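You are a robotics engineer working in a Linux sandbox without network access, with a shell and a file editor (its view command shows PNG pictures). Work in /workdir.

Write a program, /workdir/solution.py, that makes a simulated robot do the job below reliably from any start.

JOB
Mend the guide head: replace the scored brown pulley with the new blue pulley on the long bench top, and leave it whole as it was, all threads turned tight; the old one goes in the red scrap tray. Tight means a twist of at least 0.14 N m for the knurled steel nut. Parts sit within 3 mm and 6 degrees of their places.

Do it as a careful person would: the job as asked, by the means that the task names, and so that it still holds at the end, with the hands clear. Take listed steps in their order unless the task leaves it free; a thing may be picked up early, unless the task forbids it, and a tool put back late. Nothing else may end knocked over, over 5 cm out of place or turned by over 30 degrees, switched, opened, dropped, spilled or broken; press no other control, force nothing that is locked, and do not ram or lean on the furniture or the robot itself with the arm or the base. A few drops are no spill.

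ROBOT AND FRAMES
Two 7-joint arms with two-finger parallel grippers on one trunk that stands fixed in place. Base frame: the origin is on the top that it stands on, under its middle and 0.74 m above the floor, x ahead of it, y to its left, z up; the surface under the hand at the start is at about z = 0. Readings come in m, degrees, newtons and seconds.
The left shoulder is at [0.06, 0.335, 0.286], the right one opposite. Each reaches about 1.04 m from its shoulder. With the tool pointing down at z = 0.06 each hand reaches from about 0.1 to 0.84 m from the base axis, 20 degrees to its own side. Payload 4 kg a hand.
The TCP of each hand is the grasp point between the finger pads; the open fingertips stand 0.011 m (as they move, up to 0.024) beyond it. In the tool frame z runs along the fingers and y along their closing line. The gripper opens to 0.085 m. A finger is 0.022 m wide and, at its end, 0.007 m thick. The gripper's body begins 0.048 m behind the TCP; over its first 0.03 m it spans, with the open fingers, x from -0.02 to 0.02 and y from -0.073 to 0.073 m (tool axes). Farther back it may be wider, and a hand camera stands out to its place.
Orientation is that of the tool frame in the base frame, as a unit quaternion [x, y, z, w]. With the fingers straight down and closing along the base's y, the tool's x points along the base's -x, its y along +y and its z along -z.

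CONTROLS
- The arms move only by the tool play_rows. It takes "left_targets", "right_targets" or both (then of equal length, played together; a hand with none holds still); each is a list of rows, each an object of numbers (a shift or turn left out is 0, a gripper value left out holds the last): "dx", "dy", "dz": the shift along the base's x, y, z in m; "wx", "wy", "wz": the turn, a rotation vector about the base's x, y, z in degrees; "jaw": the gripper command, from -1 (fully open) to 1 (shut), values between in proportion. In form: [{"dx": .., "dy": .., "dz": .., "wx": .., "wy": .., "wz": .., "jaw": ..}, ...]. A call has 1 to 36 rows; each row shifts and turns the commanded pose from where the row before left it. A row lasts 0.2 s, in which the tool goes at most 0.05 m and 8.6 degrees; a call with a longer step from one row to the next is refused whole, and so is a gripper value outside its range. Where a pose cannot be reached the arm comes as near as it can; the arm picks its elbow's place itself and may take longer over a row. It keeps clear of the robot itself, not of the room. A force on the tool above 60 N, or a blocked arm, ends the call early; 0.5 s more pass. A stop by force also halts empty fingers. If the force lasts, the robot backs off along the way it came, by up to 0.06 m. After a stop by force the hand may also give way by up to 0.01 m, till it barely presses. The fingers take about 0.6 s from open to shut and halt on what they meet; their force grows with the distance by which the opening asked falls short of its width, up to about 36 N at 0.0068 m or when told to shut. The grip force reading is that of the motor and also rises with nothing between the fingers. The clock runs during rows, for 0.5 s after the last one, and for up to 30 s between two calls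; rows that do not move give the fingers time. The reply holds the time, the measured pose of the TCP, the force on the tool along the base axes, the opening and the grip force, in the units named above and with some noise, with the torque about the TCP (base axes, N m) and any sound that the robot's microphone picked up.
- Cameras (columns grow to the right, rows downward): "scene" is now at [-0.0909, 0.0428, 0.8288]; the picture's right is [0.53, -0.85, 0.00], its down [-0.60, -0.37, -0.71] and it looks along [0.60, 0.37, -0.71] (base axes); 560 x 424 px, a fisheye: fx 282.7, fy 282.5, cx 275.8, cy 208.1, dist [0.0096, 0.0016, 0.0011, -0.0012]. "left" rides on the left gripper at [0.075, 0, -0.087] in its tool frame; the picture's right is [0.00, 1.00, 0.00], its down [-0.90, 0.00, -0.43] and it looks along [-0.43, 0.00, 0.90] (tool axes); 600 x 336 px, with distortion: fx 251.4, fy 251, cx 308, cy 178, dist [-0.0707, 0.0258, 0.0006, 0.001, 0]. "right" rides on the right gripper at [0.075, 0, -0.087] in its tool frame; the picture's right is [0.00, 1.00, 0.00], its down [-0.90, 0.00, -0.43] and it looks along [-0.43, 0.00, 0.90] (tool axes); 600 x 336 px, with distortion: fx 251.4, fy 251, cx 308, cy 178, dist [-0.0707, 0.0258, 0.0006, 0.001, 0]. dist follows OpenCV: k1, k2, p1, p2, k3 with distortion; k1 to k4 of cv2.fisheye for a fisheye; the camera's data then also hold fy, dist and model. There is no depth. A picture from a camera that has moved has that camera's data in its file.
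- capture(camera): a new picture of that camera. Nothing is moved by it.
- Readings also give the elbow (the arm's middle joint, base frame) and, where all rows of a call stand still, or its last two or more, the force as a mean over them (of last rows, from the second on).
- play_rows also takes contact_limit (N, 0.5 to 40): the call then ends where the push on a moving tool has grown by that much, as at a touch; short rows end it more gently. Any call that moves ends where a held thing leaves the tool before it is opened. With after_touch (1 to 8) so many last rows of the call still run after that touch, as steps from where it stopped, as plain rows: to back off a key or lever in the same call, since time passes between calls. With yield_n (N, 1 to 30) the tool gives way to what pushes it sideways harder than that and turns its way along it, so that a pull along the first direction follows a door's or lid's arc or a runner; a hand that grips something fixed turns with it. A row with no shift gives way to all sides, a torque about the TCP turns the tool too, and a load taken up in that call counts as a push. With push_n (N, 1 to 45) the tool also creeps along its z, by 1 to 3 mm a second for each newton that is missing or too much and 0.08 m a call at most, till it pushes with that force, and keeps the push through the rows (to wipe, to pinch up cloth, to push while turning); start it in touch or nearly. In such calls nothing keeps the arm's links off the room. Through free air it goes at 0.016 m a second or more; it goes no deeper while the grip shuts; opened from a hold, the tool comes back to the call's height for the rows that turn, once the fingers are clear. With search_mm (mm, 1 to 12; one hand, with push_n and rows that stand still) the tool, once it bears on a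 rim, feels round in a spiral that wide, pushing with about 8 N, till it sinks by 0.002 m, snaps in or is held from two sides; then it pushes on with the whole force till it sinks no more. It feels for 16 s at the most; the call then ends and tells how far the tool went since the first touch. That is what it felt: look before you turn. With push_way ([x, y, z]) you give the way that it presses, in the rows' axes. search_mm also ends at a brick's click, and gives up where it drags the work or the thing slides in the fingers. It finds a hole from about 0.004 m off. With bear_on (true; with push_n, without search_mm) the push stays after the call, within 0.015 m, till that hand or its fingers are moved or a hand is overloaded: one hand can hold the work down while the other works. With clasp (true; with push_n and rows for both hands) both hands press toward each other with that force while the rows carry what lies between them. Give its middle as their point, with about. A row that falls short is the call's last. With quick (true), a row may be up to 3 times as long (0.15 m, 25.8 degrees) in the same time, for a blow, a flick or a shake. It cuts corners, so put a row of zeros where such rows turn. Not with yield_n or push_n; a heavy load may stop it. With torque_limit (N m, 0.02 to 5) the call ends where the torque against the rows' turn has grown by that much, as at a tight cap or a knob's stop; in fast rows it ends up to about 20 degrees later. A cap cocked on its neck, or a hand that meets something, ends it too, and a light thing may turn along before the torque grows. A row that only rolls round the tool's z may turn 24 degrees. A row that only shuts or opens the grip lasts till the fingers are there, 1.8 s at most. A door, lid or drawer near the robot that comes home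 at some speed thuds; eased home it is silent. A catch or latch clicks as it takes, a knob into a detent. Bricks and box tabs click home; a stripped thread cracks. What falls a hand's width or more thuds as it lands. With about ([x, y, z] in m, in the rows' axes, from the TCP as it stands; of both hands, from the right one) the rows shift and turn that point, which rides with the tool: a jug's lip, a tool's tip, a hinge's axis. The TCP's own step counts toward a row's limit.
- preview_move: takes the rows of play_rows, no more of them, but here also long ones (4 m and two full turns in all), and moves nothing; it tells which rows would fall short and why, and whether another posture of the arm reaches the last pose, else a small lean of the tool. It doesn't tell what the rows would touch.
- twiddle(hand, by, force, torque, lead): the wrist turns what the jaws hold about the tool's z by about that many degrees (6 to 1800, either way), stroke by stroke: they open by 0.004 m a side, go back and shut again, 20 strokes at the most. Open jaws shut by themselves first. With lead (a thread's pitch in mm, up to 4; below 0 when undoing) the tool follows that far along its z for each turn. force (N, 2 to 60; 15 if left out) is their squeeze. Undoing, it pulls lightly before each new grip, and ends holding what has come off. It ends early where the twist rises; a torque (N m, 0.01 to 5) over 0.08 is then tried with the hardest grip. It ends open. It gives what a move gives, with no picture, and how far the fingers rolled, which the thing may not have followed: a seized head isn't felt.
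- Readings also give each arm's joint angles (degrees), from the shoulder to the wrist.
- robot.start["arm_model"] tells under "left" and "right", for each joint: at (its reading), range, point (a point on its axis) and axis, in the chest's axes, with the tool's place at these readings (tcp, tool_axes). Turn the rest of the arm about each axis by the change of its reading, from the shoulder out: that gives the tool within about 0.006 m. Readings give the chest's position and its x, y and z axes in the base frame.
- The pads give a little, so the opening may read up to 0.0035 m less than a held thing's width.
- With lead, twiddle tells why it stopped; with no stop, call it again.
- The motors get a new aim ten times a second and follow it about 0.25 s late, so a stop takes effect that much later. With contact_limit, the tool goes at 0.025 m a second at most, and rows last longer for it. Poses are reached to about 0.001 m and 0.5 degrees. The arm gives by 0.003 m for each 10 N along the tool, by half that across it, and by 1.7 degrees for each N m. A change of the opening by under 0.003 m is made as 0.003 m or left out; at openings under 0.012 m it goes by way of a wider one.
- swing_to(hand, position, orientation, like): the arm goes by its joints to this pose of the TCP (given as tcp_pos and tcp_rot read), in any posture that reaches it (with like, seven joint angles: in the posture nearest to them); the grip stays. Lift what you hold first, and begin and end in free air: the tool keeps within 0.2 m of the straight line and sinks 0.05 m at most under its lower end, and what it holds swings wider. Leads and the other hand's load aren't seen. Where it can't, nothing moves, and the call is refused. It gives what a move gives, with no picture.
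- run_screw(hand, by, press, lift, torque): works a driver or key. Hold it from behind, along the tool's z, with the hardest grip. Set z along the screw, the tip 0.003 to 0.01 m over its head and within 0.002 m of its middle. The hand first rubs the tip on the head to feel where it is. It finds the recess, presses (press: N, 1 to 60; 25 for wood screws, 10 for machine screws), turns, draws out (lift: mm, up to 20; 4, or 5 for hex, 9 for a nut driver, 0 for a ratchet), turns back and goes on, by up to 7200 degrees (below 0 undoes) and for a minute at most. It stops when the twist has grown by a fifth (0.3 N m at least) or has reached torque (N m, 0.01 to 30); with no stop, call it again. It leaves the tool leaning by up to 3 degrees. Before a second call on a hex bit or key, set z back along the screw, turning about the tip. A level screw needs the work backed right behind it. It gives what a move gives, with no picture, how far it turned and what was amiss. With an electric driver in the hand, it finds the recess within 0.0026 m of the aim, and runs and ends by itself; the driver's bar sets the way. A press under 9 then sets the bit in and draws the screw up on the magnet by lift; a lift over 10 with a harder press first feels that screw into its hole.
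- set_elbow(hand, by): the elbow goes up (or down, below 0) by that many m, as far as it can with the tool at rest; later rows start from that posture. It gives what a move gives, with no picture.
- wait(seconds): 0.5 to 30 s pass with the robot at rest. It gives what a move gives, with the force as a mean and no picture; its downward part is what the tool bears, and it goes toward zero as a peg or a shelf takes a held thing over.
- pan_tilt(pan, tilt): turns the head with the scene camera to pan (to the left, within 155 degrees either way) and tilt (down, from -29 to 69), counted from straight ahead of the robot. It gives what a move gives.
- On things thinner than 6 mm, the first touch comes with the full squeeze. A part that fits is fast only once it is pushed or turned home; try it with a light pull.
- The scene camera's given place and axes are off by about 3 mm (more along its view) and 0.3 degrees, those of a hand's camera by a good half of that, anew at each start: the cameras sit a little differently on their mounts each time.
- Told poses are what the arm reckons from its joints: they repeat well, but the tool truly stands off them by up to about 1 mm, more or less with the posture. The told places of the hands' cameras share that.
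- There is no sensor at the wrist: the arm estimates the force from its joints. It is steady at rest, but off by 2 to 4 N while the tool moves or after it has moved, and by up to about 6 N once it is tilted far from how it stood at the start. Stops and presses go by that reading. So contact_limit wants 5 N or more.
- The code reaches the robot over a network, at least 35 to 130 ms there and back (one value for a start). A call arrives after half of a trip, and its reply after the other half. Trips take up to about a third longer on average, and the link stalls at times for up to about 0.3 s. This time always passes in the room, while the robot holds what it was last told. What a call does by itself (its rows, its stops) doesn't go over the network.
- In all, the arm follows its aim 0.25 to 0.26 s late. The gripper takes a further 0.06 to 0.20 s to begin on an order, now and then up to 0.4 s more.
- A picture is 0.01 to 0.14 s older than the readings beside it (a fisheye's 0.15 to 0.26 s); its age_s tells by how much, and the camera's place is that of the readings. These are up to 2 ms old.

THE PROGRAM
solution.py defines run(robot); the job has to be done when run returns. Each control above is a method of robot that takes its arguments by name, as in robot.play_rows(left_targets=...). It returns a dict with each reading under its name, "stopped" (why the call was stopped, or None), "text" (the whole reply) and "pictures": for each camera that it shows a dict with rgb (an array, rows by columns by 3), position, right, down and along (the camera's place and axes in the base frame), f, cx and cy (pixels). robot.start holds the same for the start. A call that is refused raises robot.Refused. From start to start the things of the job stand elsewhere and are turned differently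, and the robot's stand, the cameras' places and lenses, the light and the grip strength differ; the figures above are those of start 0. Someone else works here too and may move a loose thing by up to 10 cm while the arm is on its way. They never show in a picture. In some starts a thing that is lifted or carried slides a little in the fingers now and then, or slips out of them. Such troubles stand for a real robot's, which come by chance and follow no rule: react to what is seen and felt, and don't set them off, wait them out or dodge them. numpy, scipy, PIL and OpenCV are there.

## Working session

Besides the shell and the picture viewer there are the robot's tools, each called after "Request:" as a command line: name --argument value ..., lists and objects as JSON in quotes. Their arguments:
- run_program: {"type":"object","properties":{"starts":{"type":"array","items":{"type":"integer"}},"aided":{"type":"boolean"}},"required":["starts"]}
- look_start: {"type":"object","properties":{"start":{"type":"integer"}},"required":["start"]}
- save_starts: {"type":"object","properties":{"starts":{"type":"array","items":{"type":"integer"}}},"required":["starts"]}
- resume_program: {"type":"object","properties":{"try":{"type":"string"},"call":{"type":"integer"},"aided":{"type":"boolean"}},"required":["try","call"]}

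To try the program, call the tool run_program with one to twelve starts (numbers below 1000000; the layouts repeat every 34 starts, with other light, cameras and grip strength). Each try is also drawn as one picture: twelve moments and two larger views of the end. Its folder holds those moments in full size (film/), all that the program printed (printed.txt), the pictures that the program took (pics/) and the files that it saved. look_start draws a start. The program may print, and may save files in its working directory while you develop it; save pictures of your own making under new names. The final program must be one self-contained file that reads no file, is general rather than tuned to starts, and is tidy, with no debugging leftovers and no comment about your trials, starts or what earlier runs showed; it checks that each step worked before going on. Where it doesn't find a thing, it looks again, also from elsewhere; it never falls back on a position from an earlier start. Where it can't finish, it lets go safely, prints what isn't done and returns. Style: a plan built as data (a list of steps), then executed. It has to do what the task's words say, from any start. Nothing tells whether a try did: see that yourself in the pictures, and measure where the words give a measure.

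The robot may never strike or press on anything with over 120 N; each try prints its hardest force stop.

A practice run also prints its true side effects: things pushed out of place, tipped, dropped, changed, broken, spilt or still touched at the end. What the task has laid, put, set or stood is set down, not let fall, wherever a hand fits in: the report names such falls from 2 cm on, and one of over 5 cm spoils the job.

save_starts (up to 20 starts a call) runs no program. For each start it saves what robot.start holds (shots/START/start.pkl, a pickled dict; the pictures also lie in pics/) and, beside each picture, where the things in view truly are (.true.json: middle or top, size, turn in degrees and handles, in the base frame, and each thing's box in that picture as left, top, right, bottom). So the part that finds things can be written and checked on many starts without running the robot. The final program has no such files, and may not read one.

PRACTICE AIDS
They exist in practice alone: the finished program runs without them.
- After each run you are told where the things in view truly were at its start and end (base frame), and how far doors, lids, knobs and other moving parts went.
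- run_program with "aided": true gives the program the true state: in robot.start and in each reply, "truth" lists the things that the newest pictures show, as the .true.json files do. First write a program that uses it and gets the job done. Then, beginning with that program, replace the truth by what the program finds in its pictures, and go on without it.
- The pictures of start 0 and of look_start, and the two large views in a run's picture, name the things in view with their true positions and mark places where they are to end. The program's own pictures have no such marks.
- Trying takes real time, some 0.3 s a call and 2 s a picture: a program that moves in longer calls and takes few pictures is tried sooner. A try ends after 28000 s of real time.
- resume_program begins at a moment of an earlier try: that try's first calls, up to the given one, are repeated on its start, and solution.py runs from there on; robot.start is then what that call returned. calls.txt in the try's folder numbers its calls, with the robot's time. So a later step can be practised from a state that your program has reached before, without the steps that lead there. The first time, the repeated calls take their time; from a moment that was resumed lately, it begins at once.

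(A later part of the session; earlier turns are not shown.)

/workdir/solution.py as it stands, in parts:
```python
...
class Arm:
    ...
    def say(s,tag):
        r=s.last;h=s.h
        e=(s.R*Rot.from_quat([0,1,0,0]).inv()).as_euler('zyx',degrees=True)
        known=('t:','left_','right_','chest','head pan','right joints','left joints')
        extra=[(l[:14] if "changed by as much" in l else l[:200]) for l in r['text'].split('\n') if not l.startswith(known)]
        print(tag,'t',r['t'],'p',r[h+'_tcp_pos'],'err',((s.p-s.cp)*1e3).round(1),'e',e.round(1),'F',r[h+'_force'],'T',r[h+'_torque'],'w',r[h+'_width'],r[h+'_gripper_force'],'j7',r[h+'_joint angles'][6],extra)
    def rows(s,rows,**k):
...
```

```bash
mkdir -p /workdir/src; cd /workdir/src; cat > a_base.py <<'E'
"""Mend the guide head: swap its scored pulley for the new one and build it up again.

The left arm does the work and measures with its own camera; the right arm only stands
clear. Lengths are in metres and angles in degrees, in the robot's base frame.
"""
from dataclasses import dataclass, replace
from itertools import product

import cv2
import numpy as np
from scipy.spatial.transform import Rotation

UP = np.array([0.0, 0.0, 1.0])


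class Trouble(Exception):
    """A step did not come out as it should."""


# ------------------------------------------------------------------------------ geometry

def about_z(yaw):
    c, s = np.cos(np.radians(yaw)), np.sin(np.radians(yaw))
    return np.array([[c, -s, 0.0], [s, c, 0.0], [0.0, 0.0, 1.0]])


def wrap(angle, period=360.0):
    return (angle + period / 2) % period - period / 2


def bearing(vector):
    return np.degrees(np.arctan2(vector[1], vector[0]))


def level(point, z=0.0):
    return np.array([point[0], point[1], z])


def apart(a, b):
    """The distance between two points as seen from above."""
    return float(np.hypot(a[0] - b[0], a[1] - b[1]))


@dataclass(frozen=True, eq=False)
class Solid:
    """An upright prism with rounded corners; `foot` is the middle of its underside."""
    foot: np.ndarray
    length: float
    width: float
    height: float
    yaw: float = 0.0
    corner: float = 0.0
    slope: float = 0.0      # how far its long sides lean in, per unit of height

    def distance(self, points):
        q = (points - self.foot) @ about_z(self.yaw)
        x = np.abs(q[..., 0]) - self.length / 2 + self.corner
        y = np.abs(q[..., 1]) - self.width / 2 + self.corner + self.slope * q[..., 2]
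        y = y / np.hypot(1.0, self.slope)
        side = np.hypot(np.maximum(x, 0), np.maximum(y, 0)) + np.minimum(np.maximum(x, y), 0)
        side = side - self.corner
        cover = np.abs(q[..., 2] - self.height / 2) - self.height / 2
        return (np.hypot(np.maximum(side, 0), np.maximum(cover, 0))
                + np.minimum(np.maximum(side, cover), 0))

    def outline(self, spacing):
        """Points round its underside, and the outward normals there."""
        a, b = self.length / 2 - self.corner, self.width / 2 - self.corner
        points, normals = [], []
        for quarter, (x, y) in enumerate([(a, b), (-a, b), (-a, -b), (a, -b)]):
            turn = about_z(90 * quarter)
            count = int(np.ceil(self.corner * np.pi / 2 / spacing))
            for k in range(count):
                normals.append(turn @ about_z(90 * (k + 0.5) / count)[:, 0])
                points.append([x, y, 0] + self.corner * normals[-1])
            side = 2 * (b if quarter % 2 else a)
            count = int(round(side / spacing))
            for k in range(count):
                normals.append(turn[:, 1])
                points.append([x, y, 0] + turn @ [-side * (k + 0.5) / count, self.corner, 0])
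        turn = about_z(self.yaw).T
        return self.foot + np.array(points) @ turn, np.array(normals) @ turn


def disc(foot, diameter, height):
    return Solid(np.asarray(foot, float), diameter, diameter, height, corner=diameter / 2)


def clearance(solids, points):
    """The least distance of any of the points from the solids and from the bench."""
    points = points.reshape(-1, 3)
    return min([points[:, 2].min() + 0.005] + [s.distance(points).min() for s in solids])


# ------------------------------------------------------------------ the head and its parts

@dataclass(frozen=True)
class Kind:
    length: float
    width: float
    height: float
    bore: float     # of the hole seen from above
    seat: float     # height of its underside when it is fitted
    toe: float      # how far above its underside the fingertips hold it

    def solid(self, foot, yaw=0.0):
        return Solid(np.asarray(foot, float), self.length, self.width, self.height,
                     yaw, self.width / 2)


PULLEY = Kind(0.050, 0.050, 0.018, 0.009, 0.030, 0.003)
SPACER = Kind(0.018, 0.018, 0.012, 0.009, 0.048, 0.0015)
BRIDGE = Kind(0.164, 0.024, 0.009, 0.009, 0.060, 0.0015)
NUT = Kind(0.025, 0.025, 0.018, 0.0074, 0.069, 0.005)
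CAP = Kind(0.019, 0.019, 0.015, 0.0, 0.069, 0.003)

AXLE_GAP = 0.066
AXLE_TOP = {-1: 0.084, 0: 0.0775, 1: 0.084}
PITCH = 0.00125
THREAD_TURNS = 6.0
TRAY_SIZE = (0.13, 0.10, 0.035)
TRAY_FLOOR = 0.004
LEAFLET_SIZE = (0.42, 0.193, 0.265)


@dataclass(eq=False)
class Part:
    name: str
    kind: Kind
    axle: int               # -1 near, 0 middle, 1 far
    state: str = 'fitted'   # or 'loose', 'held', 'scrapped'
    foot: np.ndarray = None
    yaw: float = 0.0

    @property
    def solid(self):
        return self.kind.solid(self.foot, self.yaw)


class Bench:
    """What is known about the things on the bench."""

    def __init__(self):
        self.centre = None      # of the head, on the bench top
        self.yaw = None         # of the head, from its near to its far end
        self.tray = None
        self.leaflet = None
        self.parts = {part.name: part for part in [
            Part('near pulley', PULLEY, -1), Part('far pulley', PULLEY, 1),
            Part('old pulley', PULLEY, 0), Part('new pulley', PULLEY, 0, 'loose'),
            Part('near spacer', SPACER, -1), Part('far spacer', SPACER, 1),
            Part('spacer', SPACER, 0), Part('bridge', BRIDGE, 0),
            Part('near nut', NUT, -1), Part('far nut', NUT, 1), Part('cap', CAP, 0)]}

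    def on_head(self, along, across=0.0, z=0.0):
        return self.centre + about_z(self.yaw) @ [along, across, z]

    def seat_of(self, part):
        return self.on_head(part.axle * AXLE_GAP, z=part.kind.seat)

    def put_head(self, centre, yaw):
        self.centre, self.yaw = level(centre), yaw
        for part in self.parts.values():
            if part.state == 'fitted':
                part.foot, part.yaw = self.seat_of(part), yaw

    def frame(self):
        """The fixed parts of the head: plate, bar, clamps and axles."""
        solids = [Solid(self.centre, 0.27, 0.08, 0.008, self.yaw),
                  Solid(self.centre, 0.206, 0.056, 0.024, self.yaw)]
        solids += [Solid(self.on_head(end * 0.11), 0.03, 0.02, 0.035, self.yaw) for end in (-1, 1)]
        return solids + [disc(self.on_head(axle * AXLE_GAP), 0.008, top)
                         for axle, top in AXLE_TOP.items()]

    def tray_walls(self):
        length, width, height = TRAY_SIZE
        turn, yaw = about_z(self.tray.yaw), self.tray.yaw
        return [wall for side in (-1, 1) for wall in (
            Solid(self.tray.foot + turn[:, 0] * side * length / 2, 0.004, width, height, yaw),
            Solid(self.tray.foot + turn[:, 1] * side * width / 2, length, 0.004, height, yaw))]

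    def surroundings(self, but=None):
        """Everything that stands about the head."""
        solids = [COLUMN, TRUNK] + ([self.leaflet] if self.leaflet else [])
        solids += self.tray_walls() if self.tray else []
        return solids + [part.solid for part in self.parts.values()
                         if part.state == 'loose' and part.foot is not None and part is not but]

    def head(self, but=None):
        return self.frame() + [part.solid for part in self.parts.values()
                               if part.state == 'fitted' and part is not but]

    def everything(self, but=None):
        return self.surroundings(but) + self.head(but)
E
cat > b_arm.py <<'E'


# ------------------------------------------------------------------------------- the arm

SHOULDER = np.array([0.06, 0.335, 0.286])
COLUMN = disc([0.06, 0.332, 0.0], 0.094, 0.36)
TRUNK = disc([0.0, 0.0, 0.0], 0.11, 0.8)
TOOL_LENGTH = 0.3095
FULL_OPENING = 0.085
LENS = np.array([0.075, 0.0, -0.087])       # the hand camera's place in the tool frame
GAZE = np.array([-0.428, 0.0, 0.904])


@dataclass(frozen=True, eq=False)
class Pose:
    """A pose of the tool: pointing down, leant about its closing line, turned by yaw.

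    Yaw is not wrapped, so it also tells how far the wrist is wound.
    """
    at: np.ndarray
    yaw: float
    lean: float = 0.0

    @property
    def axes(self):
        c, s = np.cos(np.radians(self.lean)), np.sin(np.radians(self.lean))
        return about_z(self.yaw) @ np.array([[-c, 0, -s], [0, 1, 0], [s, 0, -c]])

    def shifted(self, by):
        return replace(self, at=self.at + by)

    def raised(self, by):
        return self.shifted(by * UP)

    def turned(self, by, pivot):
        return Pose(pivot + about_z(by) @ (self.at - pivot), self.yaw + by, self.lean)

    @property
    def winding(self):
        """About what the last joint reads in this pose."""
        return bearing(self.wrist - SHOULDER) - 180 - self.yaw

    @property
    def wrist(self):
        return self.at - TOOL_LENGTH * self.axes[:, 2]

    def in_reach(self, winding=150):
        span = self.wrist - SHOULDER
        return (0.254 < np.linalg.norm(span) < 0.71 and np.hypot(*span[:2]) > 0.12
                and abs(self.winding) < winding and TRUNK.distance(self.wrist) > 0.07)


def fingertip(opening):
    """How far the fingertips stand beyond the TCP."""
    return float(np.interp(opening, [0.025, 0.05, 0.065, 0.085], [0.024, 0.021, 0.0175, 0.011]))


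def hand_points(opening):
    """Points on the skin of the gripper and its cameras, in the tool frame."""
    tip, inner = fingertip(opening), opening / 2
    half = [(x, inner + out, tip - up) for x in (-0.011, 0, 0.011) for out, up in
            [(0, 0), (0.007, 0), (0, 0.012), (0.013, 0.012), (0.013, 0.024), (0, 0.036)]]
    half += [(x, y, z) for x in (-0.02, 0, 0.02) for y, z in
             [(inner + 0.018, tip - 0.036), (inner + 0.033, tip - 0.036),
              (max(inner + 0.033, 0.06), -0.04), (max(inner + 0.033, 0.06), -0.08), (0.01, -0.048)]]
    half += [(x, y, z) for x in (0.05, 0.075, 0.1) for y in (0, 0.022) for z in (-0.078, -0.12)]
    half += [(0.09, y, z) for y in (0, 0.046) for z in (-0.135, -0.175)]
    half += [(0.048 * np.cos(a), 0.048 * np.sin(a), -back)
             for a in np.radians([0, 45, 90, 135, 180]) for back in np.arange(0.078, 0.32, 0.04)]
    return np.vstack([half, np.array(half) * [1, -1, 1]])


def between(start, goal, bulge=0.0):
    """Poses a row apart from start to goal, on an arc round the shoulder."""
    a, b = start.at - SHOULDER, goal.at - SHOULDER
    count = int(np.ceil(max(1, (np.linalg.norm(b - a) * 1.2 + 2 * abs(bulge)) / 0.03,
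                            np.hypot(goal.yaw - start.yaw, goal.lean - start.lean) / 8)))
    poses = []
    for t in np.arange(1, count + 1) / count:
        radius = (1 - t) * np.hypot(*a[:2]) + t * np.hypot(*b[:2]) + bulge * np.sin(np.pi * t)
        at = about_z(bearing(a) + t * wrap(bearing(b) - bearing(a))) @ [radius, 0, 0]
        poses.append(Pose(SHOULDER + level(at, (1 - t) * a[2] + t * b[2]),
                          (1 - t) * start.yaw + t * goal.yaw, (1 - t) * start.lean + t * goal.lean))
    return poses


def line(start, goal, step):
    count = int(np.ceil(max(1, np.linalg.norm(goal.at - start.at) / step,
                            np.hypot(goal.yaw - start.yaw, goal.lean - start.lean) / 8)))
    return [Pose((1 - t) * start.at + t * goal.at, (1 - t) * start.yaw + t * goal.yaw,
                 (1 - t) * start.lean + t * goal.lean) for t in np.arange(1, count + 1) / count]


class Arm:
    """Turns lists of poses into rows and keeps track of the commanded pose."""

    def __init__(self, robot, side):
        self.robot, self.side, self.reply = robot, side, robot.start
        self.opening = self.read('width')
        self.pose = Pose(self.at, 0.0)
        self.pose = replace(self.pose, yaw=self.pose.winding - self.read('joint angles')[6])
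        self.resume()

    def read(self, name):
        return self.reply[f'{self.side}_{name}']

    @property
    def at(self):
        return np.array(self.read('tcp_pos'))

    @property
    def axes(self):
        return Rotation.from_quat(self.read('tcp_rot')).as_matrix()

    def resume(self):
        """Go on from the measured pose."""
        self.aim, self.aim_axes = self.at, self.axes
        yaw = self.pose.yaw + wrap(bearing(self.axes[:, 1]) - 90 - self.pose.yaw)
        self.pose = Pose(self.at, yaw, np.degrees(np.arcsin(self.axes[2, 0])))

    def rows_for(self, poses):
        rows, aim, axes = [], self.aim, self.aim_axes
        for pose in poses:
            shift = np.round(pose.at - aim, 4)
            turn = np.round(Rotation.from_matrix(pose.axes @ axes.T).as_rotvec(degrees=True), 1)
            aim, axes = aim + shift, Rotation.from_rotvec(turn, degrees=True).as_matrix() @ axes
            rows.append(dict(zip(('dx', 'dy', 'dz', 'wx', 'wy', 'wz'), map(float, [*shift, *turn]))))
        return rows, aim, axes

    def can_follow(self, poses):
        rows = self.rows_for(poses[::-int(np.ceil(len(poses) / 36))][::-1])[0]
        try:
            reply = self.robot.preview_move(**{f'{self.side}_targets': rows})
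        except self.robot.Refused:
            return False
        return 'fall short' not in reply['text']

    def play(self, poses, opening=None, **options):
        """Play one row for each pose; returns why the arm stopped early, or None."""
        for first in range(0, len(poses), 36):
            batch = poses[first:first + 36]
            rows, aim, axes = self.rows_for(batch)
            if opening is not None:
                rows[0]['jaw'] = 1 - 2 * min(opening, FULL_OPENING) / FULL_OPENING
            self.reply = self.robot.play_rows(**{f'{self.side}_targets': rows}, **options)
            self.opening = self.read('width')
            self.aim, self.aim_axes, self.pose = aim, axes, batch[-1]
            if self.reply['stopped'] or 'push_n' in options:
                self.pose = min(batch, key=lambda pose: np.linalg.norm(pose.axes - self.axes))
                self.resume()
                return self.reply['stopped']
        return None

    def settle(self):
        """In free air, take half of the remaining error into the reckoned aim."""
        error = Rotation.from_matrix(self.axes @ self.aim_axes.T).as_rotvec()
        if np.linalg.norm(self.at - self.aim) < 0.003 and np.linalg.norm(error) < 0.03:
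            self.aim = (self.aim + self.at) / 2
            self.aim_axes = Rotation.from_rotvec(error / 2).as_matrix() @ self.aim_axes

    def move(self, goal, step=0.03, **options):
        return self.play(line(self.pose, goal, step), **options)

    def set_jaws(self, opening):
        self.play([self.pose], opening)
        return self.opening
E
cat > c_truth.py <<'E'


# ---------------------------------------------------------------- truth stand-in for vision
import pickle
NAMES = {'cap': 'cap', 'near nut': 'nut', 'far nut': 'nut', 'bridge': 'bridge', 'spacer': 'spacer',
         'old pulley': 'brown', 'new pulley': 'blue pulley'}


class Sight:
    def __init__(self, robot, arm, bench):
        self.robot, self.arm, self.bench = robot, arm, bench
        self.things = []

    def look(self, tag, camera='left'):
        r = self.robot.capture(camera=camera)
        T = r['truth']
        self.things = T['things'] if isinstance(T, dict) else T
        DEBUG.picture(tag, r, self.bench)
        return self.things

    def named(self, word):
        return [t for t in self.things if word in t['name'] and 'centre' in t]

    def see_furniture(self):
        for t in self.named('scrap tray'):
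            self.bench.tray = Solid(level(t['centre']), *TRAY_SIZE, t['yaw'])
        for t in self.named('leaflet'):
            self.bench.leaflet = Solid(level(t['centre']), *LEAFLET_SIZE, t['yaw'], slope=0.35)

    def find(self, part):
        best = None
        for t in self.named(NAMES[part.name]):
            foot = np.array(t['centre']) - UP * part.kind.height / 2
            if any(o is not part and o.kind is part.kind and o.foot is not None and o.state != 'held'
                   and np.linalg.norm(o.foot - foot) < 0.012 for o in self.bench.parts.values()):
                continue
            if best is None or apart(foot, part.foot) < apart(best[0], part.foot):
                best = foot, t['yaw'], t.get('tilt', 0)
        return best
E
cat > z_debug.py <<'E'


# ---------------------------------------------------------------------------- development log
import pickle as _pickle


class _Debug:
    def __init__(self):
        self.lines, self.pics, self.calls = [], [], 0

    def note(self, *words):
        self.lines.append(' '.join(str(np.round(w, 4).tolist()) if isinstance(w, (np.ndarray, float)) else str(w) for w in words))

    def picture(self, tag, reply, bench):
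        state = {p.name: (p.state, None if p.foot is None else p.foot.copy(), p.yaw) for p in bench.parts.values()}
        self.pics.append((self.calls, tag, {k: v for k, v in reply.items() if k not in ('pictures', 'arm_model', 'text')}, state))
        self.note('   PIC', self.calls, tag)

    def save(self):
        open('log.txt', 'w').write('\n'.join(self.lines) + '\n')
        _pickle.dump(self.pics, open('pics.pkl', 'wb'))


DEBUG = _Debug()


class _Spy:
    def __init__(self, robot):
        self._robot, self.start, self.Refused = robot, robot.start, robot.Refused

    def __getattr__(self, name):
        def call(**k):
            DEBUG.calls += 1
            r = getattr(self._robot, name)(**k)
            if name == 'preview_move':
                if 'short' in r['text']:
                    DEBUG.note('  ', DEBUG.calls, 'preview', r['text'][:200])
            elif name != 'capture':
                known = ('t:', 'left_', 'right_', 'chest', 'head pan', 'right joints', 'left joints', 'truth')
                extra = [l[:160] for l in r['text'].split('\n') if not l.startswith(known)]
                a = Rotation.from_quat(r['left_tcp_rot']).as_matrix()
                opts = {x: y for x, y in k.items() if 'targets' not in x}
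                n = len(k.get('left_targets', []))
                DEBUG.note('  ', DEBUG.calls, f"t{r['t']} n{n}", r['left_tcp_pos'], f"y{bearing(a[:, 1]) - 90:.1f} l{np.degrees(np.arcsin(a[2, 0])):.1f}",
                           'F', r['left_force'], 'Tz', r['left_torque'][2], 'w', r['left_width'], r['left_gripper_force'],
                           'j7', r['left_joint angles'][6], 'el', r['left_elbow'][2], opts or '', extra or '')
            return r
        return call


_run = run


def run(robot):
    try:
        _run(_Spy(robot))
    except BaseException:
        import traceback
        DEBUG.note(traceback.format_exc())
        print(traceback.format_exc()[-700:])
    finally:
        DEBUG.save()
E
cat > ../dev/build.sh <<'E'
#!/bin/bash
# build.sh files... -> solution.py
cd /workdir/src; cat "$@" > ../solution.py; python3 -m pyflakes ../solution.py 2>/dev/null; python3 -c "import ast;ast.parse(open('/workdir/solution.py').read())"
E
chmod +x ../dev/build.sh; python3 -m pyflakes --version; grep -i "lead" ../runs/010_start0/calls.txt | head -2; head -c 600 ../runs/010_start0/printed.txt
```

```text
start t 561.9 p [0.3315, 0.3458, 0.1073] err [0. 0. 0.] e [-134.8   -0.4    0. ] F [-0.1, -0.8, -2.2] T [0.04, 0.04, -0.31] w 0.0499 35.5 j7 -72.2 ['taken']
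set t 568.7 p [0.5442, 0.5017, 0.0269] err [0. 0. 0.] e [-45.3  -0.3  -0.2] F [-0.1, -1.0, 0.5] T [0.37, 0.04, 0.13] w 0.0499 35.7 j7 -127.0 ['stopped in row']
     scored brown pulley [0.544, 0.502, 0.013] -46.0 0
pick t 579.9 p [0.3688, 0.2718, 0.0239] err [-0.2 -0.2 -0.1] e [-134.6    0.3    0.4] F [-0.2, -0.9, -0.3] T [0.28, -0.05, 0.13] w 0.0484 35.9 j7 -100.3 []
seat t 587.9 p [0.3321, 0.3466, 0.0539] err [0. 0. 0.] e [-134.6    0.2 
python3.13: No module named pyflakes
```

```bash
cd /workdir/src; python3 - <<'E'
s=open('b_arm.py').read()
old=s[s.index("    def play(self"):s.index("    def settle")]
new='''    def play(self, poses, opening=None, **options):
        """Set the jaws, then play one row for each pose; returns why it stopped early."""
        for first in range(0, max(len(poses), 1), 35):
            batch = poses[first:first + 35]
            rows, aim, axes = self.rows_for(batch)
            if opening is not None and first == 0:
                rows.insert(0, {'jaw': 1 - 2 * min(opening, FULL_OPENING) / FULL_OPENING})
            self.reply = self.robot.play_rows(**{f'{self.side}_targets': rows}, **options)
            passed = [self.pose] + batch
            self.aim, self.aim_axes, self.pose = aim, axes, passed[-1]
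            if self.reply['stopped'] or 'push_n' in options:
                self.pose = min(passed, key=lambda pose: np.linalg.norm(pose.axes - self.axes))
                self.resume()
                return self.reply['stopped']
        return None

'''
s=s.replace(old,new)
s=s.replace("""        self.play([self.pose], opening)
        return self.opening
""","""        self.play([], opening)
        return self.opening
""")
s=s.replace("        self.opening = self.read('width')\n","")
s=s.replace("""    @property
    def axes(self):
        return Rotation""","""    @property
    def opening(self):
        return self.read('width')

    @property
    def axes(self):
        return Rotation""")
open('b_arm.py','w').write(s)
E
cat > d_hand.py <<'E'


# ------------------------------------------------------------------- moving and handling

HOVER = 0.07            # how far above a grip the hand looks and waits
YAWS = np.arange(-330.0, 0.0, 15.0)
LEANS = (0, 5, -5, 10, -10, 15, 20, -20, 25, 30, -30, 35, 40, -40, 45)


class Dropped(Trouble):
    """The part is no longer between the fingers."""


def grip_pose(kind, foot, yaw, lean=0.0):
    """The tool pose that holds a part of this kind, standing at `foot`, by its sides."""
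    tip, tilt = fingertip(kind.width), np.radians(lean)
    height = kind.toe + tip * np.cos(tilt) + 0.011 * abs(np.sin(tilt))
    back = (tip - 0.007) * np.sin(tilt)
    return Pose(foot + about_z(yaw) @ [back, 0, height], yaw, lean)


def open_for(kind):
    return kind.width + 0.016


class Hand:
    """The left hand with what it holds: plans its way among the known things."""

    def __init__(self, arm, bench):
        self.arm, self.bench = arm, bench
        self.part = None
        self.offset = None      # from the TCP to the held part's foot, turned with the yaw
        self.twist = 0.0        # the held part's yaw less the tool's

    def foot_at(self, pose):
        return pose.at + about_z(pose.yaw) @ self.offset

    def pose_for(self, foot, yaw):
        """The pose that brings the held part, upright, to `foot`."""
        return Pose(foot - about_z(yaw) @ self.offset, yaw, self.arm.pose.lean)

    def room(self, poses, opening, solids, laden=False):
        """The least clearance of the hand, and of its load, in these poses."""
        skin = hand_points(opening)
        points = [pose.at + skin @ pose.axes.T for pose in poses]
        if laden:
            rim = self.part.kind.solid(self.offset, self.twist).outline(0.008)[0]
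            points += [pose.at + rim @ about_z(pose.yaw).T for pose in poses]
        return clearance(solids, np.vstack(points))

    def workable(self, poses, opening, solids, liked, least=0.003):
        """Those of the poses that can be entered from above, the best first."""
        rated = []
        for pose in poses:
            way = [pose.raised(up) for up in (0, 0.03, HOVER)]
            if all(step.in_reach() for step in way):
                room = self.room(way, opening, solids)
                if room > least:
                    cost = abs(pose.lean) / 5 + abs(pose.yaw - liked) / 200 - min(room, 0.02) * 300
                    rated.append((cost, pose))
        return [pose for _, pose in sorted(rated, key=lambda item: item[0])]

    def route(self, goal, opening):
        """The lowest clear way to the goal, or None."""
        start, laden = self.arm.pose, self.part is not None
        solids = self.bench.everything()
        least = min(0.01, self.room([start, goal], opening, solids, laden) - 0.001)
        detours = product((0, 0.03, 0.06, 0.1, 0.16, 0.23, 0.3), (0, 0.04, -0.04, 0.09))
        for lift, bulge in sorted(detours, key=lambda d: d[0] + abs(d[1]) / 2):
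            height = max(start.at[2], goal.at[2], min(start.at[2], goal.at[2]) + lift)
            a, b = (replace(pose, at=level(pose.at, height)) for pose in (start, goal))
            across = between(a, b, bulge)
            fine = [step for pair in zip([a] + across, across) for step in line(*pair, 0.012)]
            if (all(pose.in_reach(170) for pose in across[2:-1])
                    and self.room(fine, opening, solids, laden) > least):
                way = line(start, a, 0.03) + across + line(b, goal, 0.03)
                if self.arm.can_follow(way):
                    return way
        return None

    def travel(self, goals, opening=None):
        """Go to the first of the goals that there is a way to, and return it."""
        for goal in goals[:6]:
            way = self.route(goal, self.arm.opening if opening is None else opening)
            if way:
                stopped = self.arm.play(way, opening)
                self.check_hold()
                if stopped or np.linalg.norm(self.arm.at - goal.at) > 0.005:
                    raise Trouble(f'the arm did not get through ({stopped})')
                self.arm.settle()
                return goal
        raise Trouble('there is no clear way for the arm')

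    def check_hold(self):
        """Notice a part that has left the fingers."""
        if self.part is None:
            return
        if (self.arm.opening < self.part.kind.width - 0.005
                or 'left the tool' in (self.arm.reply['stopped'] or '')):
            part, self.part = self.part, None
            part.state, part.foot = 'lost', self.foot_at(self.arm.pose)
            raise Dropped(f'the {part.name} slipped out of the fingers')

    def close_on(self, part, grip):
        """Go down on a part and shut the fingers on it."""
        if self.arm.move(grip, 0.005, contact_limit=8) and self.arm.at[2] > grip.at[2] + 0.002:
            self.arm.move(grip.raised(HOVER))
            raise Trouble(f'the fingers met something above the {part.name}')
        if abs(self.arm.set_jaws(0.0) - part.kind.width + 0.001) > 0.003:
            self.arm.play(line(grip, grip.raised(HOVER), 0.02), open_for(part.kind))
            raise Trouble(f'the fingers did not get hold of the {part.name}')

    def take_up(self, part, foot):
        """Count the gripped part, whose underside is at `foot`, as held."""
        pose = self.arm.pose
        self.part, part.state = part, 'held'
        self.offset = about_z(-pose.yaw) @ (foot - pose.at)
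        self.twist = 0.0

    def lift_to(self, height):
        """Raise the held part straight up till its underside is at this height."""
        rise = max(height - self.foot_at(self.arm.pose)[2], 0.0)
        stopped = self.arm.move(self.arm.pose.raised(rise), 0.008)
        self.check_hold()
        if stopped:
            raise Trouble(f'the {self.part.name} is stuck')

    def lower_to(self, pose, limit=6):
        """Lower the held part till it bears; returns how far above the pose that was."""
        touched = self.arm.move(pose.raised(-0.004), 0.003, contact_limit=limit)
        self.check_hold()
        return self.arm.at[2] - pose.at[2] if touched else None

    def let_go(self, state, height):
        """Open the fingers on a part that stands at this height, and rise off it."""
        part, pose = self.part, self.arm.pose
        part.state, part.foot = state, level(self.foot_at(pose), height)
        part.yaw, self.part = pose.yaw + self.twist, None
        self.arm.play(line(pose, pose.raised(HOVER), 0.015), part.kind.width + 0.012)
        self.arm.settle()
E
cat > e_job_aided.py <<'E'


# -------------------------------------------------------------------------------- the job

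ABOVE_AXLES = 0.096


class Job:
    def __init__(self, robot):
        self.robot = robot
        self.arm, self.bench = Arm(robot, 'left'), Bench()
        self.hand = Hand(self.arm, self.bench)
        self.sight = Sight(robot, self.arm, self.bench)

    def survey(self, _):
        right = Arm(self.robot, 'right')
        right.move(replace(right.pose, at=np.array([0.25, -0.15, 0.42])))
        self.arm.move(Pose(np.array([0.42, 0.50, 0.40]), -45.0))
        self.robot.pan_tilt(pan=45, tilt=58)
        self.sight.look('scene', 'scene')
        T = self.robot.start['truth']
        self.sight.things = (T['things'] if isinstance(T, dict) else T) + self.sight.things
        c = about_z(-45) @ self.sight.named('bridge')[0]['centre']
        self.bench.put_head(about_z(45) @ np.round(c, 2), 45.0)
        self.sight.see_furniture()
        new = self.bench.parts['new pulley']
        seen = list(self.sight.things)
        for tag, yaw, back in (('ov1', -60.0, 0.0), ('ov2', -60.0, 0.06)):
            pose = Pose(self.bench.on_head(-back + 0.03, 0, 0.50), yaw, 15.0)
            self.arm.move(pose.shifted(-pose.axes @ LENS))
            seen += self.sight.look(tag)
        new.foot = level([t for t in seen if t['name'] == 'blue pulley' and t['centre'][2] < 0.02][-1]['centre'])
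        for tag, yaw, z, lean in (('c1', -135., 0.17, 0.), ('c3', -90., 0.15, 15.), ('c2', -45., 0.15, 0.), ('c4', -200., 0.17, 0.)):
            self.hand.travel([Pose(self.bench.on_head(0.01, 0, z), yaw, lean)])
            self.sight.look(tag)

    # -- finding and picking up

    def refind(self, part, tag):
        self.sight.look(f'{tag}:{part.name}')
        found = self.sight.find(part)
        if found is None:
            return False
        DEBUG.note('  found', part.name, found[0], found[1], 'tilt', found[2], 'moved', found[0] - part.foot)
        if found[2] > 10:
            raise Trouble(f'{part.name} is tilted by {found[2]}')
        part.foot, part.yaw = found[:2]
        return True

    def recover(self, part):
        pose = self.arm.pose
        self.arm.set_jaws(0.07)
        self.sight.look(f'lost:{part.name}')
        self.hand.travel([Pose(level(pose.at, 0.2), pose.yaw, pose.lean)], FULL_OPENING)
        self.robot.wait(seconds=2)
        if not self.refind(part, 'lost2'):
            self.hand.travel([Pose(self.bench.on_head(0.03, 0, 0.42), -60., 15.)])
            if not self.refind(part, 'lost3'):
                raise Trouble(f'{part.name} not found')
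        part.state = 'loose'
        if apart(part.foot, self.bench.seat_of(part)) < 0.004:
            part.state = 'fitted'
        elif part.foot[2] > 0.006:
            raise Trouble(f'{part.name} lies on something')

    def across(self):
        """The yaws at which the fingers close across the head."""
        return [self.bench.yaw - 180, self.bench.yaw - 360, self.bench.yaw]

    def pick_up(self, part, leans=LEANS):
        if part.state == 'lost':
            self.recover(part)
        if part.state == 'fitted':
            return self.pull_off(part)
        kind = part.kind
        for _ in range(4):
            yaws = YAWS if kind is not BRIDGE else wrap(part.yaw, 180) + np.array([0, -180, -360])
            grips = [grip_pose(kind, part.foot, yaw, lean) for lean in leans for yaw in yaws]
            grips = self.hand.workable(grips, open_for(kind), self.bench.everything(part), self.across()[0])
            grip = self.hand.travel([grip.raised(HOVER) for grip in grips], open_for(kind))
            before = part.foot
            if not self.refind(part, 'hover'):
                part.state = 'lost'
                raise Dropped(f'{part.name} is not where it was')
            if apart(before, part.foot) < 0.004:
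                break
        yaw = grip.yaw + (wrap(part.yaw - grip.yaw, 180) if kind is BRIDGE else 0)
        grip = grip_pose(kind, part.foot, yaw, grip.lean)
        self.arm.move(grip.raised(0.03))
        self.sight.look(f'low:{part.name}')
        self.hand.close_on(part, grip)
        self.sight.look(f'gripped:{part.name}')
        self.hand.take_up(part, part.foot)
        self.hand.lift_to(0.04)

    def pull_off(self, part):
        kind = part.kind
        grips = [grip_pose(kind, part.foot, yaw, lean) for lean in LEANS[:5] for yaw in self.across()]
        grips = self.hand.workable(grips, kind.width + 0.012, self.bench.surroundings(), self.across()[0], 0.0)
        grip = self.hand.travel([grip.raised(HOVER) for grip in grips], kind.width + 0.014).raised(-HOVER)
        self.sight.look(f'hover:{part.name}')
        self.hand.close_on(part, grip)
        self.sight.look(f'gripped:{part.name}')
        self.hand.take_up(part, part.foot)
        self.hand.lift_to(ABOVE_AXLES)
        self.sight.look(f'lifted:{part.name}')

    # -- putting down

    def parking_poses(self, part):
        bench, hand, kind = self.bench, self.hand, part.kind
        solids = bench.everything()
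        loose = [p.solid for p in bench.parts.values() if p.state == 'loose']
        spots = [bench.on_head(u, v) for u in np.arange(-0.3, 0.31, 0.02) for v in np.arange(-0.16, 0.17, 0.02)]
        yaws = self.across()[0] + np.array([0, 90, 45, -45, -90, -180])
        for spot in sorted(spots, key=lambda s: apart(s, bench.centre) + apart(s, self.arm.at) / 2):
            for yaw in yaws:
                pose = hand.pose_for(spot, yaw)
                rim = kind.solid(spot + 0.005 * UP, yaw + hand.twist).outline(0.008)[0]
                if (pose.in_reach(135) and min(s.distance(rim).min() for s in solids) > 0.03
                        and all(s.distance(rim).min() > 0.045 for s in loose)
                        and min(s.distance(pose.at + hand_points(open_for(kind)) @ pose.axes.T).min() for s in solids) > 0.015
                        and hand.workable([pose], open_for(kind), solids, yaw)):
                    yield pose
                    break

    def park(self, part):
        pose = next(self.parking_poses(part))
        self.hand.travel([pose.raised(0.04)])
        self.sight.look(f'carried:{part.name}')
        self.arm.move(pose.raised(0.012), 0.01, contact_limit=8)
        self.hand.check_hold()
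        above = self.hand.lower_to(pose, 5)
        DEBUG.note('  parked', part.name, 'above', above)
        self.hand.let_go('loose', 0.0)
        self.refind(part, 'parked')

    def seat(self, part, yaws, rest):
        """Bring the held part over its axle and lower it till it rests at about that height."""
        foot = level(self.bench.seat_of(part), rest)
        poses = self.hand.workable([self.hand.pose_for(foot, yaw) for yaw in yaws], part.kind.width + 0.012,
                                   self.bench.surroundings(), yaws[0], 0.0)
        rise = ABOVE_AXLES - rest
        pose = self.hand.travel([pose.raised(rise) for pose in poses]).raised(-rise)
        self.sight.look(f'over:{part.name}')
        above = self.hand.lower_to(pose, 8)
        DEBUG.note('  seat', part.name, 'above', above)
        if above is not None and above > 0.005:
            self.sight.look(f'missed:{part.name}')
            self.arm.play([self.arm.pose] * 3, push_n=10, search_mm=5)
            self.hand.check_hold()
            above = self.hand.lower_to(replace(self.arm.pose, at=level(self.arm.pose.at, pose.at[2])), 8)
            DEBUG.note('  searched', part.name, 'above', above)
        self.sight.look(f'seated:{part.name}')
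        return above

    # -- steps

    def take_off(self, part):
        self.pick_up(part)
        self.park(part)

    def scrap(self, part):
        self.pick_up(part)
        for _ in range(3):
            tray = self.bench.tray
            poses = [self.hand.pose_for(tray.foot + TRAY_FLOOR * UP, yaw) for yaw in YAWS]
            poses = self.hand.workable(poses, part.kind.width + 0.012, self.bench.everything(), self.arm.pose.yaw, 0.0)
            pose = self.hand.travel([pose.raised(HOVER) for pose in poses]).raised(-HOVER)
            self.sight.look('tray')
            self.sight.see_furniture()
            if apart(tray.foot, self.bench.tray.foot) < 0.005:
                break
        DEBUG.note('  tray above', self.hand.lower_to(pose, 5))
        self.hand.let_go('scrapped', TRAY_FLOOR)
        self.refind(part, 'scrapped')

    def fit(self, part):
        self.pick_up(part)
        if abs(self.arm.pose.lean) > 12:
            self.park(part)
            self.pick_up(part, LEANS[:1])
        above = self.seat(part, self.across(), part.kind.seat)
        if above is not None and above > 0.005:
            raise Trouble(f'{part.name} did not go on')
        self.hand.let_go('fitted', part.kind.seat)
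        self.refind(part, 'fitted')

    def stroke_for(self, nut):
        """The grip at the low end of the widest stroke that there is room for, and its sweep."""
        seat, solids, best = self.bench.seat_of(nut), self.bench.surroundings(nut), None
        yaws = np.arange(-330.0, 0.0, 10.0)
        for lean in LEANS[:5]:
            grips = [grip_pose(NUT, seat, yaw, lean) for yaw in yaws]
            rooms = [min(0.02, min(s.distance(g.at + hand_points(0.038) @ g.axes.T).min() for s in solids)) if g.in_reach(140) else -1 for g in grips]
            for count, first in product((14, 12, 10, 8, 6), range(len(yaws))):
                room = min(rooms[first:first + count + 1])
                if first + count < len(yaws) and room > 0.004:
                    middle = yaws[first] + 5 * count
                    worth = count + room * 300 - abs(lean) / 2 - abs(middle - self.across()[0]) / 50
                    if best is None or worth > best[0]:
                        best = worth, grips[first], 10.0 * count
        DEBUG.note('  stroke', best[1].yaw, best[1].lean, best[2])
        return best[1:]

    def turning(self, start, by, axis, lead=PITCH):
        count = int(np.ceil(abs(by) / (8 if start.lean else 23)))
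        return [start.turned(by * k / count, axis).raised(lead * by * k / count / 360) for k in range(count + 1)]

    def unscrew(self, nut):
        if nut.state != 'fitted':
            return self.take_off(nut)
        arm, axis = self.arm, self.bench.seat_of(nut)
        grip, sweep = self.stroke_for(nut)
        self.hand.travel([grip.raised(0.05)], open_for(NUT))
        self.sight.look(f'hover:{nut.name}')
        self.hand.close_on(nut, grip)
        for turns in np.arange(0, THREAD_TURNS + 3, sweep / 360):
            held = grip.raised(PITCH * min(turns, THREAD_TURNS))
            if turns:
                arm.play(self.turning(held.turned(sweep, axis), -sweep, axis, 0), NUT.width + 0.011)
            way = self.turning(held.raised(0.003), sweep, axis)
            arm.play(way + way[-1:] * 2, 0.0)
            if arm.read('force')[2] > -6 and arm.at[2] > way[-1].at[2] - 0.0015:
                if not arm.move(way[-1].raised(0.008), 0.002, contact_limit=10):
                    break
        else:
            raise Trouble(f'{nut.name} does not come off')
        DEBUG.note('  off after turns', turns + sweep / 360)
        self.hand.take_up(nut, level(axis, arm.pose.at[2] - (grip.at[2] - axis[2])))
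        self.hand.check_hold()
        self.hand.lift_to(ABOVE_AXLES)
        self.sight.look(f'lifted:{nut.name}')
        self.park(nut)

    def screw_on(self, nut):
        arm, axis = self.arm, self.bench.seat_of(nut)
        grip, sweep = self.stroke_for(nut)
        self.pick_up(nut, [grip.lean])
        above = self.seat(nut, [grip.yaw + sweep], NUT.seat + THREAD_TURNS * PITCH)
        self.hand.part, nut.state, nut.foot = None, 'fitted', axis
        top, turns, stops = grip.turned(sweep, axis), 0.0, 0
        while turns < THREAD_TURNS + 3:
            held = top.raised(PITCH * max(THREAD_TURNS - turns, 0))
            if turns:
                arm.play(self.turning(held.turned(arm.pose.yaw - top.yaw, axis), top.yaw - arm.pose.yaw, axis, 0), NUT.width + 0.011)
                arm.set_jaws(0.0)
            way = self.turning(held.raised(-0.001), -sweep, axis)
            if stops:
                way = line(way[0], way[0].turned(-30, axis), 1)
            stopped = arm.play(way, torque_limit=0.3)
            turns += max(top.yaw - arm.pose.yaw, 1) / 360
            stops = stops + 1 if stopped else 0
            if stops == 2:
                break
        DEBUG.note('  on after turns', turns, 'stops', stops)
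        arm.play(line(arm.pose, arm.pose.raised(0.05), 0.015), open_for(NUT))
        self.refind(nut, 'tight')
        nut.foot = axis

    def press_on(self, cap):
        self.pick_up(cap, LEANS[:1])
        self.seat(cap, self.across(), AXLE_TOP[0] - 0.003)
        self.arm.play([self.arm.pose] * 10, push_n=25)
        self.sight.look('pressed:cap')
        self.hand.let_go('fitted', CAP.seat)
        self.refind(cap, 'fitted')
        top = Pose(self.bench.on_head(0, 0, CAP.seat + CAP.height + fingertip(0)), self.arm.pose.yaw)
        self.arm.set_jaws(0.0)
        self.arm.move(top.raised(0.015))
        self.arm.move(top.raised(-0.004), 0.002, contact_limit=6)
        self.arm.play([self.arm.pose] * 10, push_n=45)
        self.arm.move(top.raised(0.01))
        self.arm.move(top.raised(-0.004), 0.002, contact_limit=6)
        self.arm.move(top.raised(0.06))
        self.arm.set_jaws(FULL_OPENING)
        self.refind(cap, 'final')


PLAN = [
    ('survey', None),
    ('take_off', 'cap'),
    ('unscrew', 'far nut'),
    ('unscrew', 'near nut'),
    ('take_off', 'bridge'),
    ('take_off', 'spacer'),
    ('scrap', 'old pulley'),
    ('fit', 'new pulley'),
    ('fit', 'spacer'),
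    ('fit', 'bridge'),
    ('screw_on', 'near nut'),
    ('screw_on', 'far nut'),
    ('press_on', 'cap'),
]


def run(robot):
    job = Job(robot)
    for action, name in PLAN:
        for attempt in range(4):
            DEBUG.note('STEP', action, name)
            try:
                getattr(job, action)(job.bench.parts.get(name))
                break
            except Trouble as trouble:
                DEBUG.note('TROUBLE', trouble)
                print(action, name, trouble)
                if job.hand.part is not None or 'tilted' in str(trouble) or 'lies' in str(trouble):
                    job.sight.look('end')
                    return
        else:
            return
    print('done')
E
../dev/build.sh a_base.py b_arm.py c_truth.py d_hand.py e_job_aided.py z_debug.py
```

```text
(no output)
```

Request:
run_program --starts '[0]' --aided true

```text
start 0: the program ran to its end; ended at 437 s after 252 calls; force stops 0; side effects: none; picture: runs/014_start0/film.png
truly, at the start (base frame, m): blue pulley middle [0.379, 0.393, 0.039], turned -135.0 degrees; blue pulley middle [0.369, 0.272, 0.009], turned 59.0 degrees; blue pulley middle [0.286, 0.3, 0.039], turned -135.0 degrees; black bridge bar middle [0.332, 0.346, 0.065], turned -135.0 degrees; knurled steel nut middle [0.379, 0.393, 0.078], turned -135.0 degrees; knurled steel nut middle [0.286, 0.3, 0.078], turned -135.0 degrees; yellow axle cap middle [0.332, 0.346, 0.077], turned -135.0 degrees; scored brown pulley middle [0.332, 0.346, 0.039], turned -135.0 degrees; head scrap top [0.544, 0.502, 0.004], turned -135.0 degrees; leaflet middle [0.55, 0.148, 0.133], turned -131.0 degrees; red scrap tray middle [0.544, 0.502, 0.018], turned -135.0 degrees
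truly, at the end (base frame, m): blue pulley middle [0.379, 0.393, 0.039], turned -135.0 degrees; blue pulley middle [0.333, 0.346, 0.039], turned 134.0 degrees; blue pulley middle [0.286, 0.3, 0.039], turned -135.0 degrees; black bridge bar middle [0.332, 0.346, 0.065], turned -135.0 degrees; knurled steel nut middle [0.446, 0.318, 0.009], turned -107.0 degrees; knurled steel nut middle [0.327, 0.189, 0.012], turned -113.0 degrees; yellow axle cap middle [0.305, 0.431, 0.008], turned -45.0 degrees; scored brown pulley middle [0.545, 0.502, 0.013], turned 165.0 degrees; head scrap top [0.544, 0.502, 0.004], turned -135.0 degrees; leaflet middle [0.55, 0.148, 0.133], turned -131.0 degrees; red scrap tray middle [0.544, 0.502, 0.018], turned -135.0 degrees
unscrew near nut the near nut slipped out of the fingers
screw_on near nut the near nut slipped out of the fingers
screw_on near nut near nut is tilted by 49
```

```bash
cd /workdir; grep -v PIC runs/014_start0/log.txt | cut -c1-230 | awk 'NR<42'; echo ...; grep -n "STEP\|TROUBLE\|found\|above\|turns\|stroke" runs/014_start0/log.txt | cut -c1-150
```

```text
STEP survey None
   1 t2.3 n0 [0.377, 0.501, 0.3752] y0.0 l0.0 F [-0.1, 0.0, 0.0] Tz 0.0 w 0.0853 0.0 j7 -147.6 el 0.7041  
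   2 t4.1 n6 [0.4198, 0.5003, 0.3998] y-45.0 l0.1 F [-0.5, 0.5, -0.2] Tz -0.08 w 0.0853 0.1 j7 -104.2 el 0.6969  
   3 t5.3 n0 [0.4197, 0.5004, 0.3998] y-44.9 l0.1 F [-0.4, 0.5, -0.4] Tz -0.07 w 0.0853 0.1 j7 -104.4 el 0.6969 {'pan': 45, 'tilt': 58} 
   5 t7.5 n7 [0.3782, 0.3243, 0.3968] y-59.8 l15.0 F [-0.8, 0.5, 0.9] Tz -0.15 w 0.0853 0.1 j7 -130.0 el 0.7039  
   7 t8.6 n2 [0.3361, 0.2819, 0.3963] y-59.9 l15.0 F [0.0, 1.2, 1.7] Tz 0.03 w 0.0853 0.1 j7 -139.2 el 0.706  
   10 t13.2 n19 [0.3391, 0.3536, 0.1699] y-135.1 l0.0 F [-0.6, 0.1, -0.1] Tz -0.08 w 0.0853 0.1 j7 -34.8 el 0.7021  
   13 t15.5 n8 [0.3391, 0.3541, 0.1498] y-90.0 l15.0 F [-0.1, 1.1, 1.4] Tz 0.08 w 0.0853 0.0 j7 -99.0 el 0.6911  
   16 t17.8 n8 [0.3402, 0.3536, 0.1504] y-44.9 l0.2 F [0.4, 0.9, -0.5] Tz -0.21 w 0.0853 0.2 j7 -111.0 el 0.694  
   19 t22.8 n22 [0.3396, 0.3532, 0.1699] y-200.0 l-0.1 F [-0.9, -0.3, -0.2] Tz -0.09 w 0.0853 0.2 j7 30.7 el 0.7018  
STEP take_off cap
   22 t26.3 n12 [0.3318, 0.3463, 0.166] y-134.9 l-0.0 F [0.0, 0.3, 0.4] Tz 0.04 w 0.0328 0.0 j7 -32.8 el 0.7019  
   24 t29.9 n15 [0.3325, 0.3465, 0.0959] y-135.0 l-0.0 F [-0.1, 0.2, 1.4] Tz 0.23 w 0.0328 0.0 j7 -19.6 el 0.682 {'contact_limit': 8} 
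   25 t31.1 n1 [0.3324, 0.3466, 0.0961] y-135.0 l-0.1 F [-0.6, 0.6, 2.3] Tz 0.22 w 0.0188 35.9 j7 -19.7 el 0.682  
   27 t32.5 n4 [0.3324, 0.3465, 0.1232] y-135.0 l-0.0 F [0.6, -0.1, -0.5] Tz -0.13 w 0.0188 36.2 j7 -25.1 el 0.6921  ['heard: pop']
   30 t36.3 n15 [0.3031, 0.4316, 0.0665] y-45.3 l0.0 F [-0.2, 0.1, 0.3] Tz -0.13 w 0.0188 36.0 j7 -63.7 el 0.6582  
   32 t38.0 n3 [0.3047, 0.4313, 0.0392] y-44.8 l0.0 F [-0.1, 0.3, 0.5] Tz 0.05 w 0.0188 35.7 j7 -55.3 el 0.644 {'contact_limit': 8} 
   33 t39.9 n6 [0.3045, 0.4316, 0.0268] y-44.8 l0.0 F [-0.1, 0.2, 0.8] Tz 0.07 w 0.0188 35.9 j7 -50.5 el 0.637 {'contact_limit': 5} ["stopped in row 6 (left hand): the force on the tool changed by as much as was asked; the command
  parked cap above -0.0002
   34 t42.0 n6 [0.3043, 0.4316, 0.0966] y-44.8 l-0.1 F [0.3, 1.0, -0.2] Tz -0.12 w 0.0307 0.1 j7 -73.0 el 0.672  
  found cap [0.305, 0.431, 0.0005] -45.0 tilt 0 moved [0.0005, -0.0006, 0.0005]
STEP unscrew far nut
  stroke -210.0 0 140.0
   37 t48.1 n25 [0.3794, 0.393, 0.1478] y-210.1 l0.0 F [-0.8, 0.5, 0.6] Tz -0.13 w 0.0409 0.1 j7 50.3 el 0.6899  
   39 t50.9 n11 [0.379, 0.3931, 0.0984] y-210.0 l0.0 F [0.3, 0.4, 0.9] Tz 0.11 w 0.0409 0.0 j7 54.1 el 0.674 {'contact_limit': 8} 
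   40 t51.9 n1 [0.379, 0.3932, 0.0985] y-210.0 l0.0 F [0.4, 0.7, 1.0] Tz 0.11 w 0.0241 35.8 j7 54.1 el 0.674  
   41 t55.0 n11 [0.3788, 0.3935, 0.0992] y-69.6 l-0.1 F [-0.8, 3.0, -7.2] Tz -0.07 w 0.0241 36.2 j7 -35.9 el 0.57  
   42 t58.6 n9 [0.3791, 0.3926, 0.0986] y-210.3 l0.0 F [0.5, 0.2, -0.1] Tz 0.03 w 0.0365 0.1 j7 29.0 el 0.6731  
   43 t61.9 n11 [0.3788, 0.3939, 0.0995] y-69.9 l0.1 F [-2.0, 3.1, -6.9] Tz -0.15 w 0.0249 35.6 j7 -36.1 el 0.572  
   44 t65.4 n9 [0.379, 0.3941, 0.0993] y-210.4 l-0.2 F [0.8, 1.0, 0.0] Tz 0.1 w 0.0357 0.1 j7 28.9 el 0.673  
   45 t68.6 n11 [0.3789, 0.3936, 0.1007] y-69.6 l0.1 F [-2.5, 4.7, -8.6] Tz -0.02 w 0.0249 35.8 j7 -36.6 el 0.5731  
   46 t72.3 n9 [0.3788, 0.393, 0.0992] y-210.1 l-0.1 F [-0.6, -0.2, 0.6] Tz 0.03 w 0.0357 0.0 j7 29.1 el 0.673  
   47 t75.4 n11 [0.379, 0.3932, 0.1006] y-69.5 l0.1 F [-3.1, 4.0, -7.6] Tz 0.09 w 0.0241 35.3 j7 -37.2 el 0.5739  
   48 t79.2 n9 [0.3793, 0.3926, 0.0995] y-210.4 l0.1 F [-1.0, 0.3, 0.0] Tz -0.12 w 0.0365 0.0 j7 28.6 el 0.6728  
   49 t82.5 n11 [0.3787, 0.3931, 0.1013] y-69.5 l-0.1 F [-2.6, 4.9, -7.3] Tz -0.05 w 0.0249 35.8 j7 -37.1 el 0.576  
   50 t86.0 n9 [0.3799, 0.3933, 0.1011] y-210.2 l0.1 F [-0.6, 0.4, -0.4] Tz -0.11 w 0.0365 0.1 j7 28.6 el 0.6731  
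   51 t89.2 n11 [0.3788, 0.3931, 0.1016] y-69.6 l-0.1 F [-2.6, 3.4, -8.0] Tz -0.09 w 0.0249 36.0 j7 -37.1 el 0.577  
   52 t92.7 n9 [0.3796, 0.393, 0.1012] y-210.4 l-0.2 F [-0.6, 0.7, 0.2] Tz -0.1 w 0.036 0.1 j7 28.7 el 0.6732  
   53 t95.8 n11 [0.3785, 0.3932, 0.1025] y-69.5 l0.1 F [-1.5, 4.1, -7.6] Tz -0.15 w 0.0244 35.8 j7 -37.7 el 0.5791  
   54 t99.4 n9 [0.3792, 0.3931, 0.1019] y-210.2 l0.2 F [-0.8, 0.4, -0.5] Tz -0.01 w 0.0365 0.1 j7 28.3 el 0.674  
   55 t102.5 n11 [0.3787, 0.3932, 0.103] y-69.4 l-0.0 F [-2.2, 4.7, -8.7] Tz -0.08 w 0.0244 36.3 j7 -38.1 el 0.5801  
...
1:STEP survey None
18:STEP take_off cap
30:  parked cap above -0.0002
33:  found cap [0.305, 0.431, 0.0005] -45.0 tilt 0 moved [0.0005, -0.0006, 0.0005]
34:STEP unscrew far nut
35:  stroke -210.0 0 140.0
72:  off after turns 6.2222
79:  parked far nut above -0.0005
82:  found far nut [0.446, 0.318, 0.0] -107.0 tilt 0 moved [0.0003, 0.0001, 0.0]
83:STEP unscrew near nut
84:  stroke -210.0 0 140.0
121:  off after turns 6.2222
125:TROUBLE the near nut slipped out of the fingers
126:STEP unscrew near nut
132:  found near nut [0.318, 0.216, 0.0] -106.0 tilt 0 moved [-0.0001, 0.0238, -0.0947]
135:  found near nut [0.318, 0.216, 0.0] -106.0 tilt 0 moved [0.0, 0.0, 0.0]
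146:  parked near nut above -0.0001
149:  found near nut [0.318, 0.191, 0.0] -121.0 tilt 0 moved [0.0003, 0.0002, 0.0]
150:STEP take_off bridge
162:  parked bridge above -0.0002
165:  found bridge [0.291, 0.502, 0.0005] -180.0 tilt 0 moved [0.0005, 0.0, 0.0005]
166:STEP take_off spacer
178:  parked spacer above -0.0005
181:  found spacer [0.502, 0.374, 0.0] -135.0 tilt 0 moved [-0.0006, -0.0009, 0.0]
182:STEP scrap old pulley
193:  tray above 0.0004
196:  found old pulley [0.545, 0.502, 0.004] 165.0 tilt 0 moved [0.0009, -0.0002, 0.0]
197:STEP fit new pulley
200:  found new pulley [0.369, 0.272, 0.0] 59.0 tilt 0 moved [0.0, 0.0, 0.0]
210:  seat new pulley above -0.0007
214:  found new pulley [0.333, 0.346, 0.03] 134.0 tilt 0 moved [0.0004, -0.0007, 0.0]
215:STEP fit spacer
218:  found spacer [0.502, 0.374, 0.0] -135.0 tilt 0 moved [0.0, 0.0, 0.0]
228:  seat spacer above -0.0006
232:  found spacer [0.333, 0.347, 0.048] -135.0 tilt 0 moved [0.001, 0.0006, 0.0]
233:STEP fit bridge
236:  found bridge [0.291, 0.502, 0.0005] -180.0 tilt 0 moved [0.0, 0.0, 0.0]
246:  seat bridge above 0.0
250:  found bridge [0.332, 0.346, 0.0605] -135.0 tilt 0 moved [-0.0004, -0.0007, 0.0005]
251:STEP screw_on near nut
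252:  stroke -210.0 0 140.0
255:  found near nut [0.318, 0.191, 0.0] -121.0 tilt 0 moved [0.0, 0.0, 0.0]
262:TROUBLE the near nut slipped out of the fingers
263:STEP screw_on near nut
264:  stroke -210.0 0 140.0
270:  found near nut [0.327, 0.189, 0.003] -113.0 tilt 49 moved [0.0089, -0.0022, -0.0365]
271:TROUBLE near nut is tilted by 49
```

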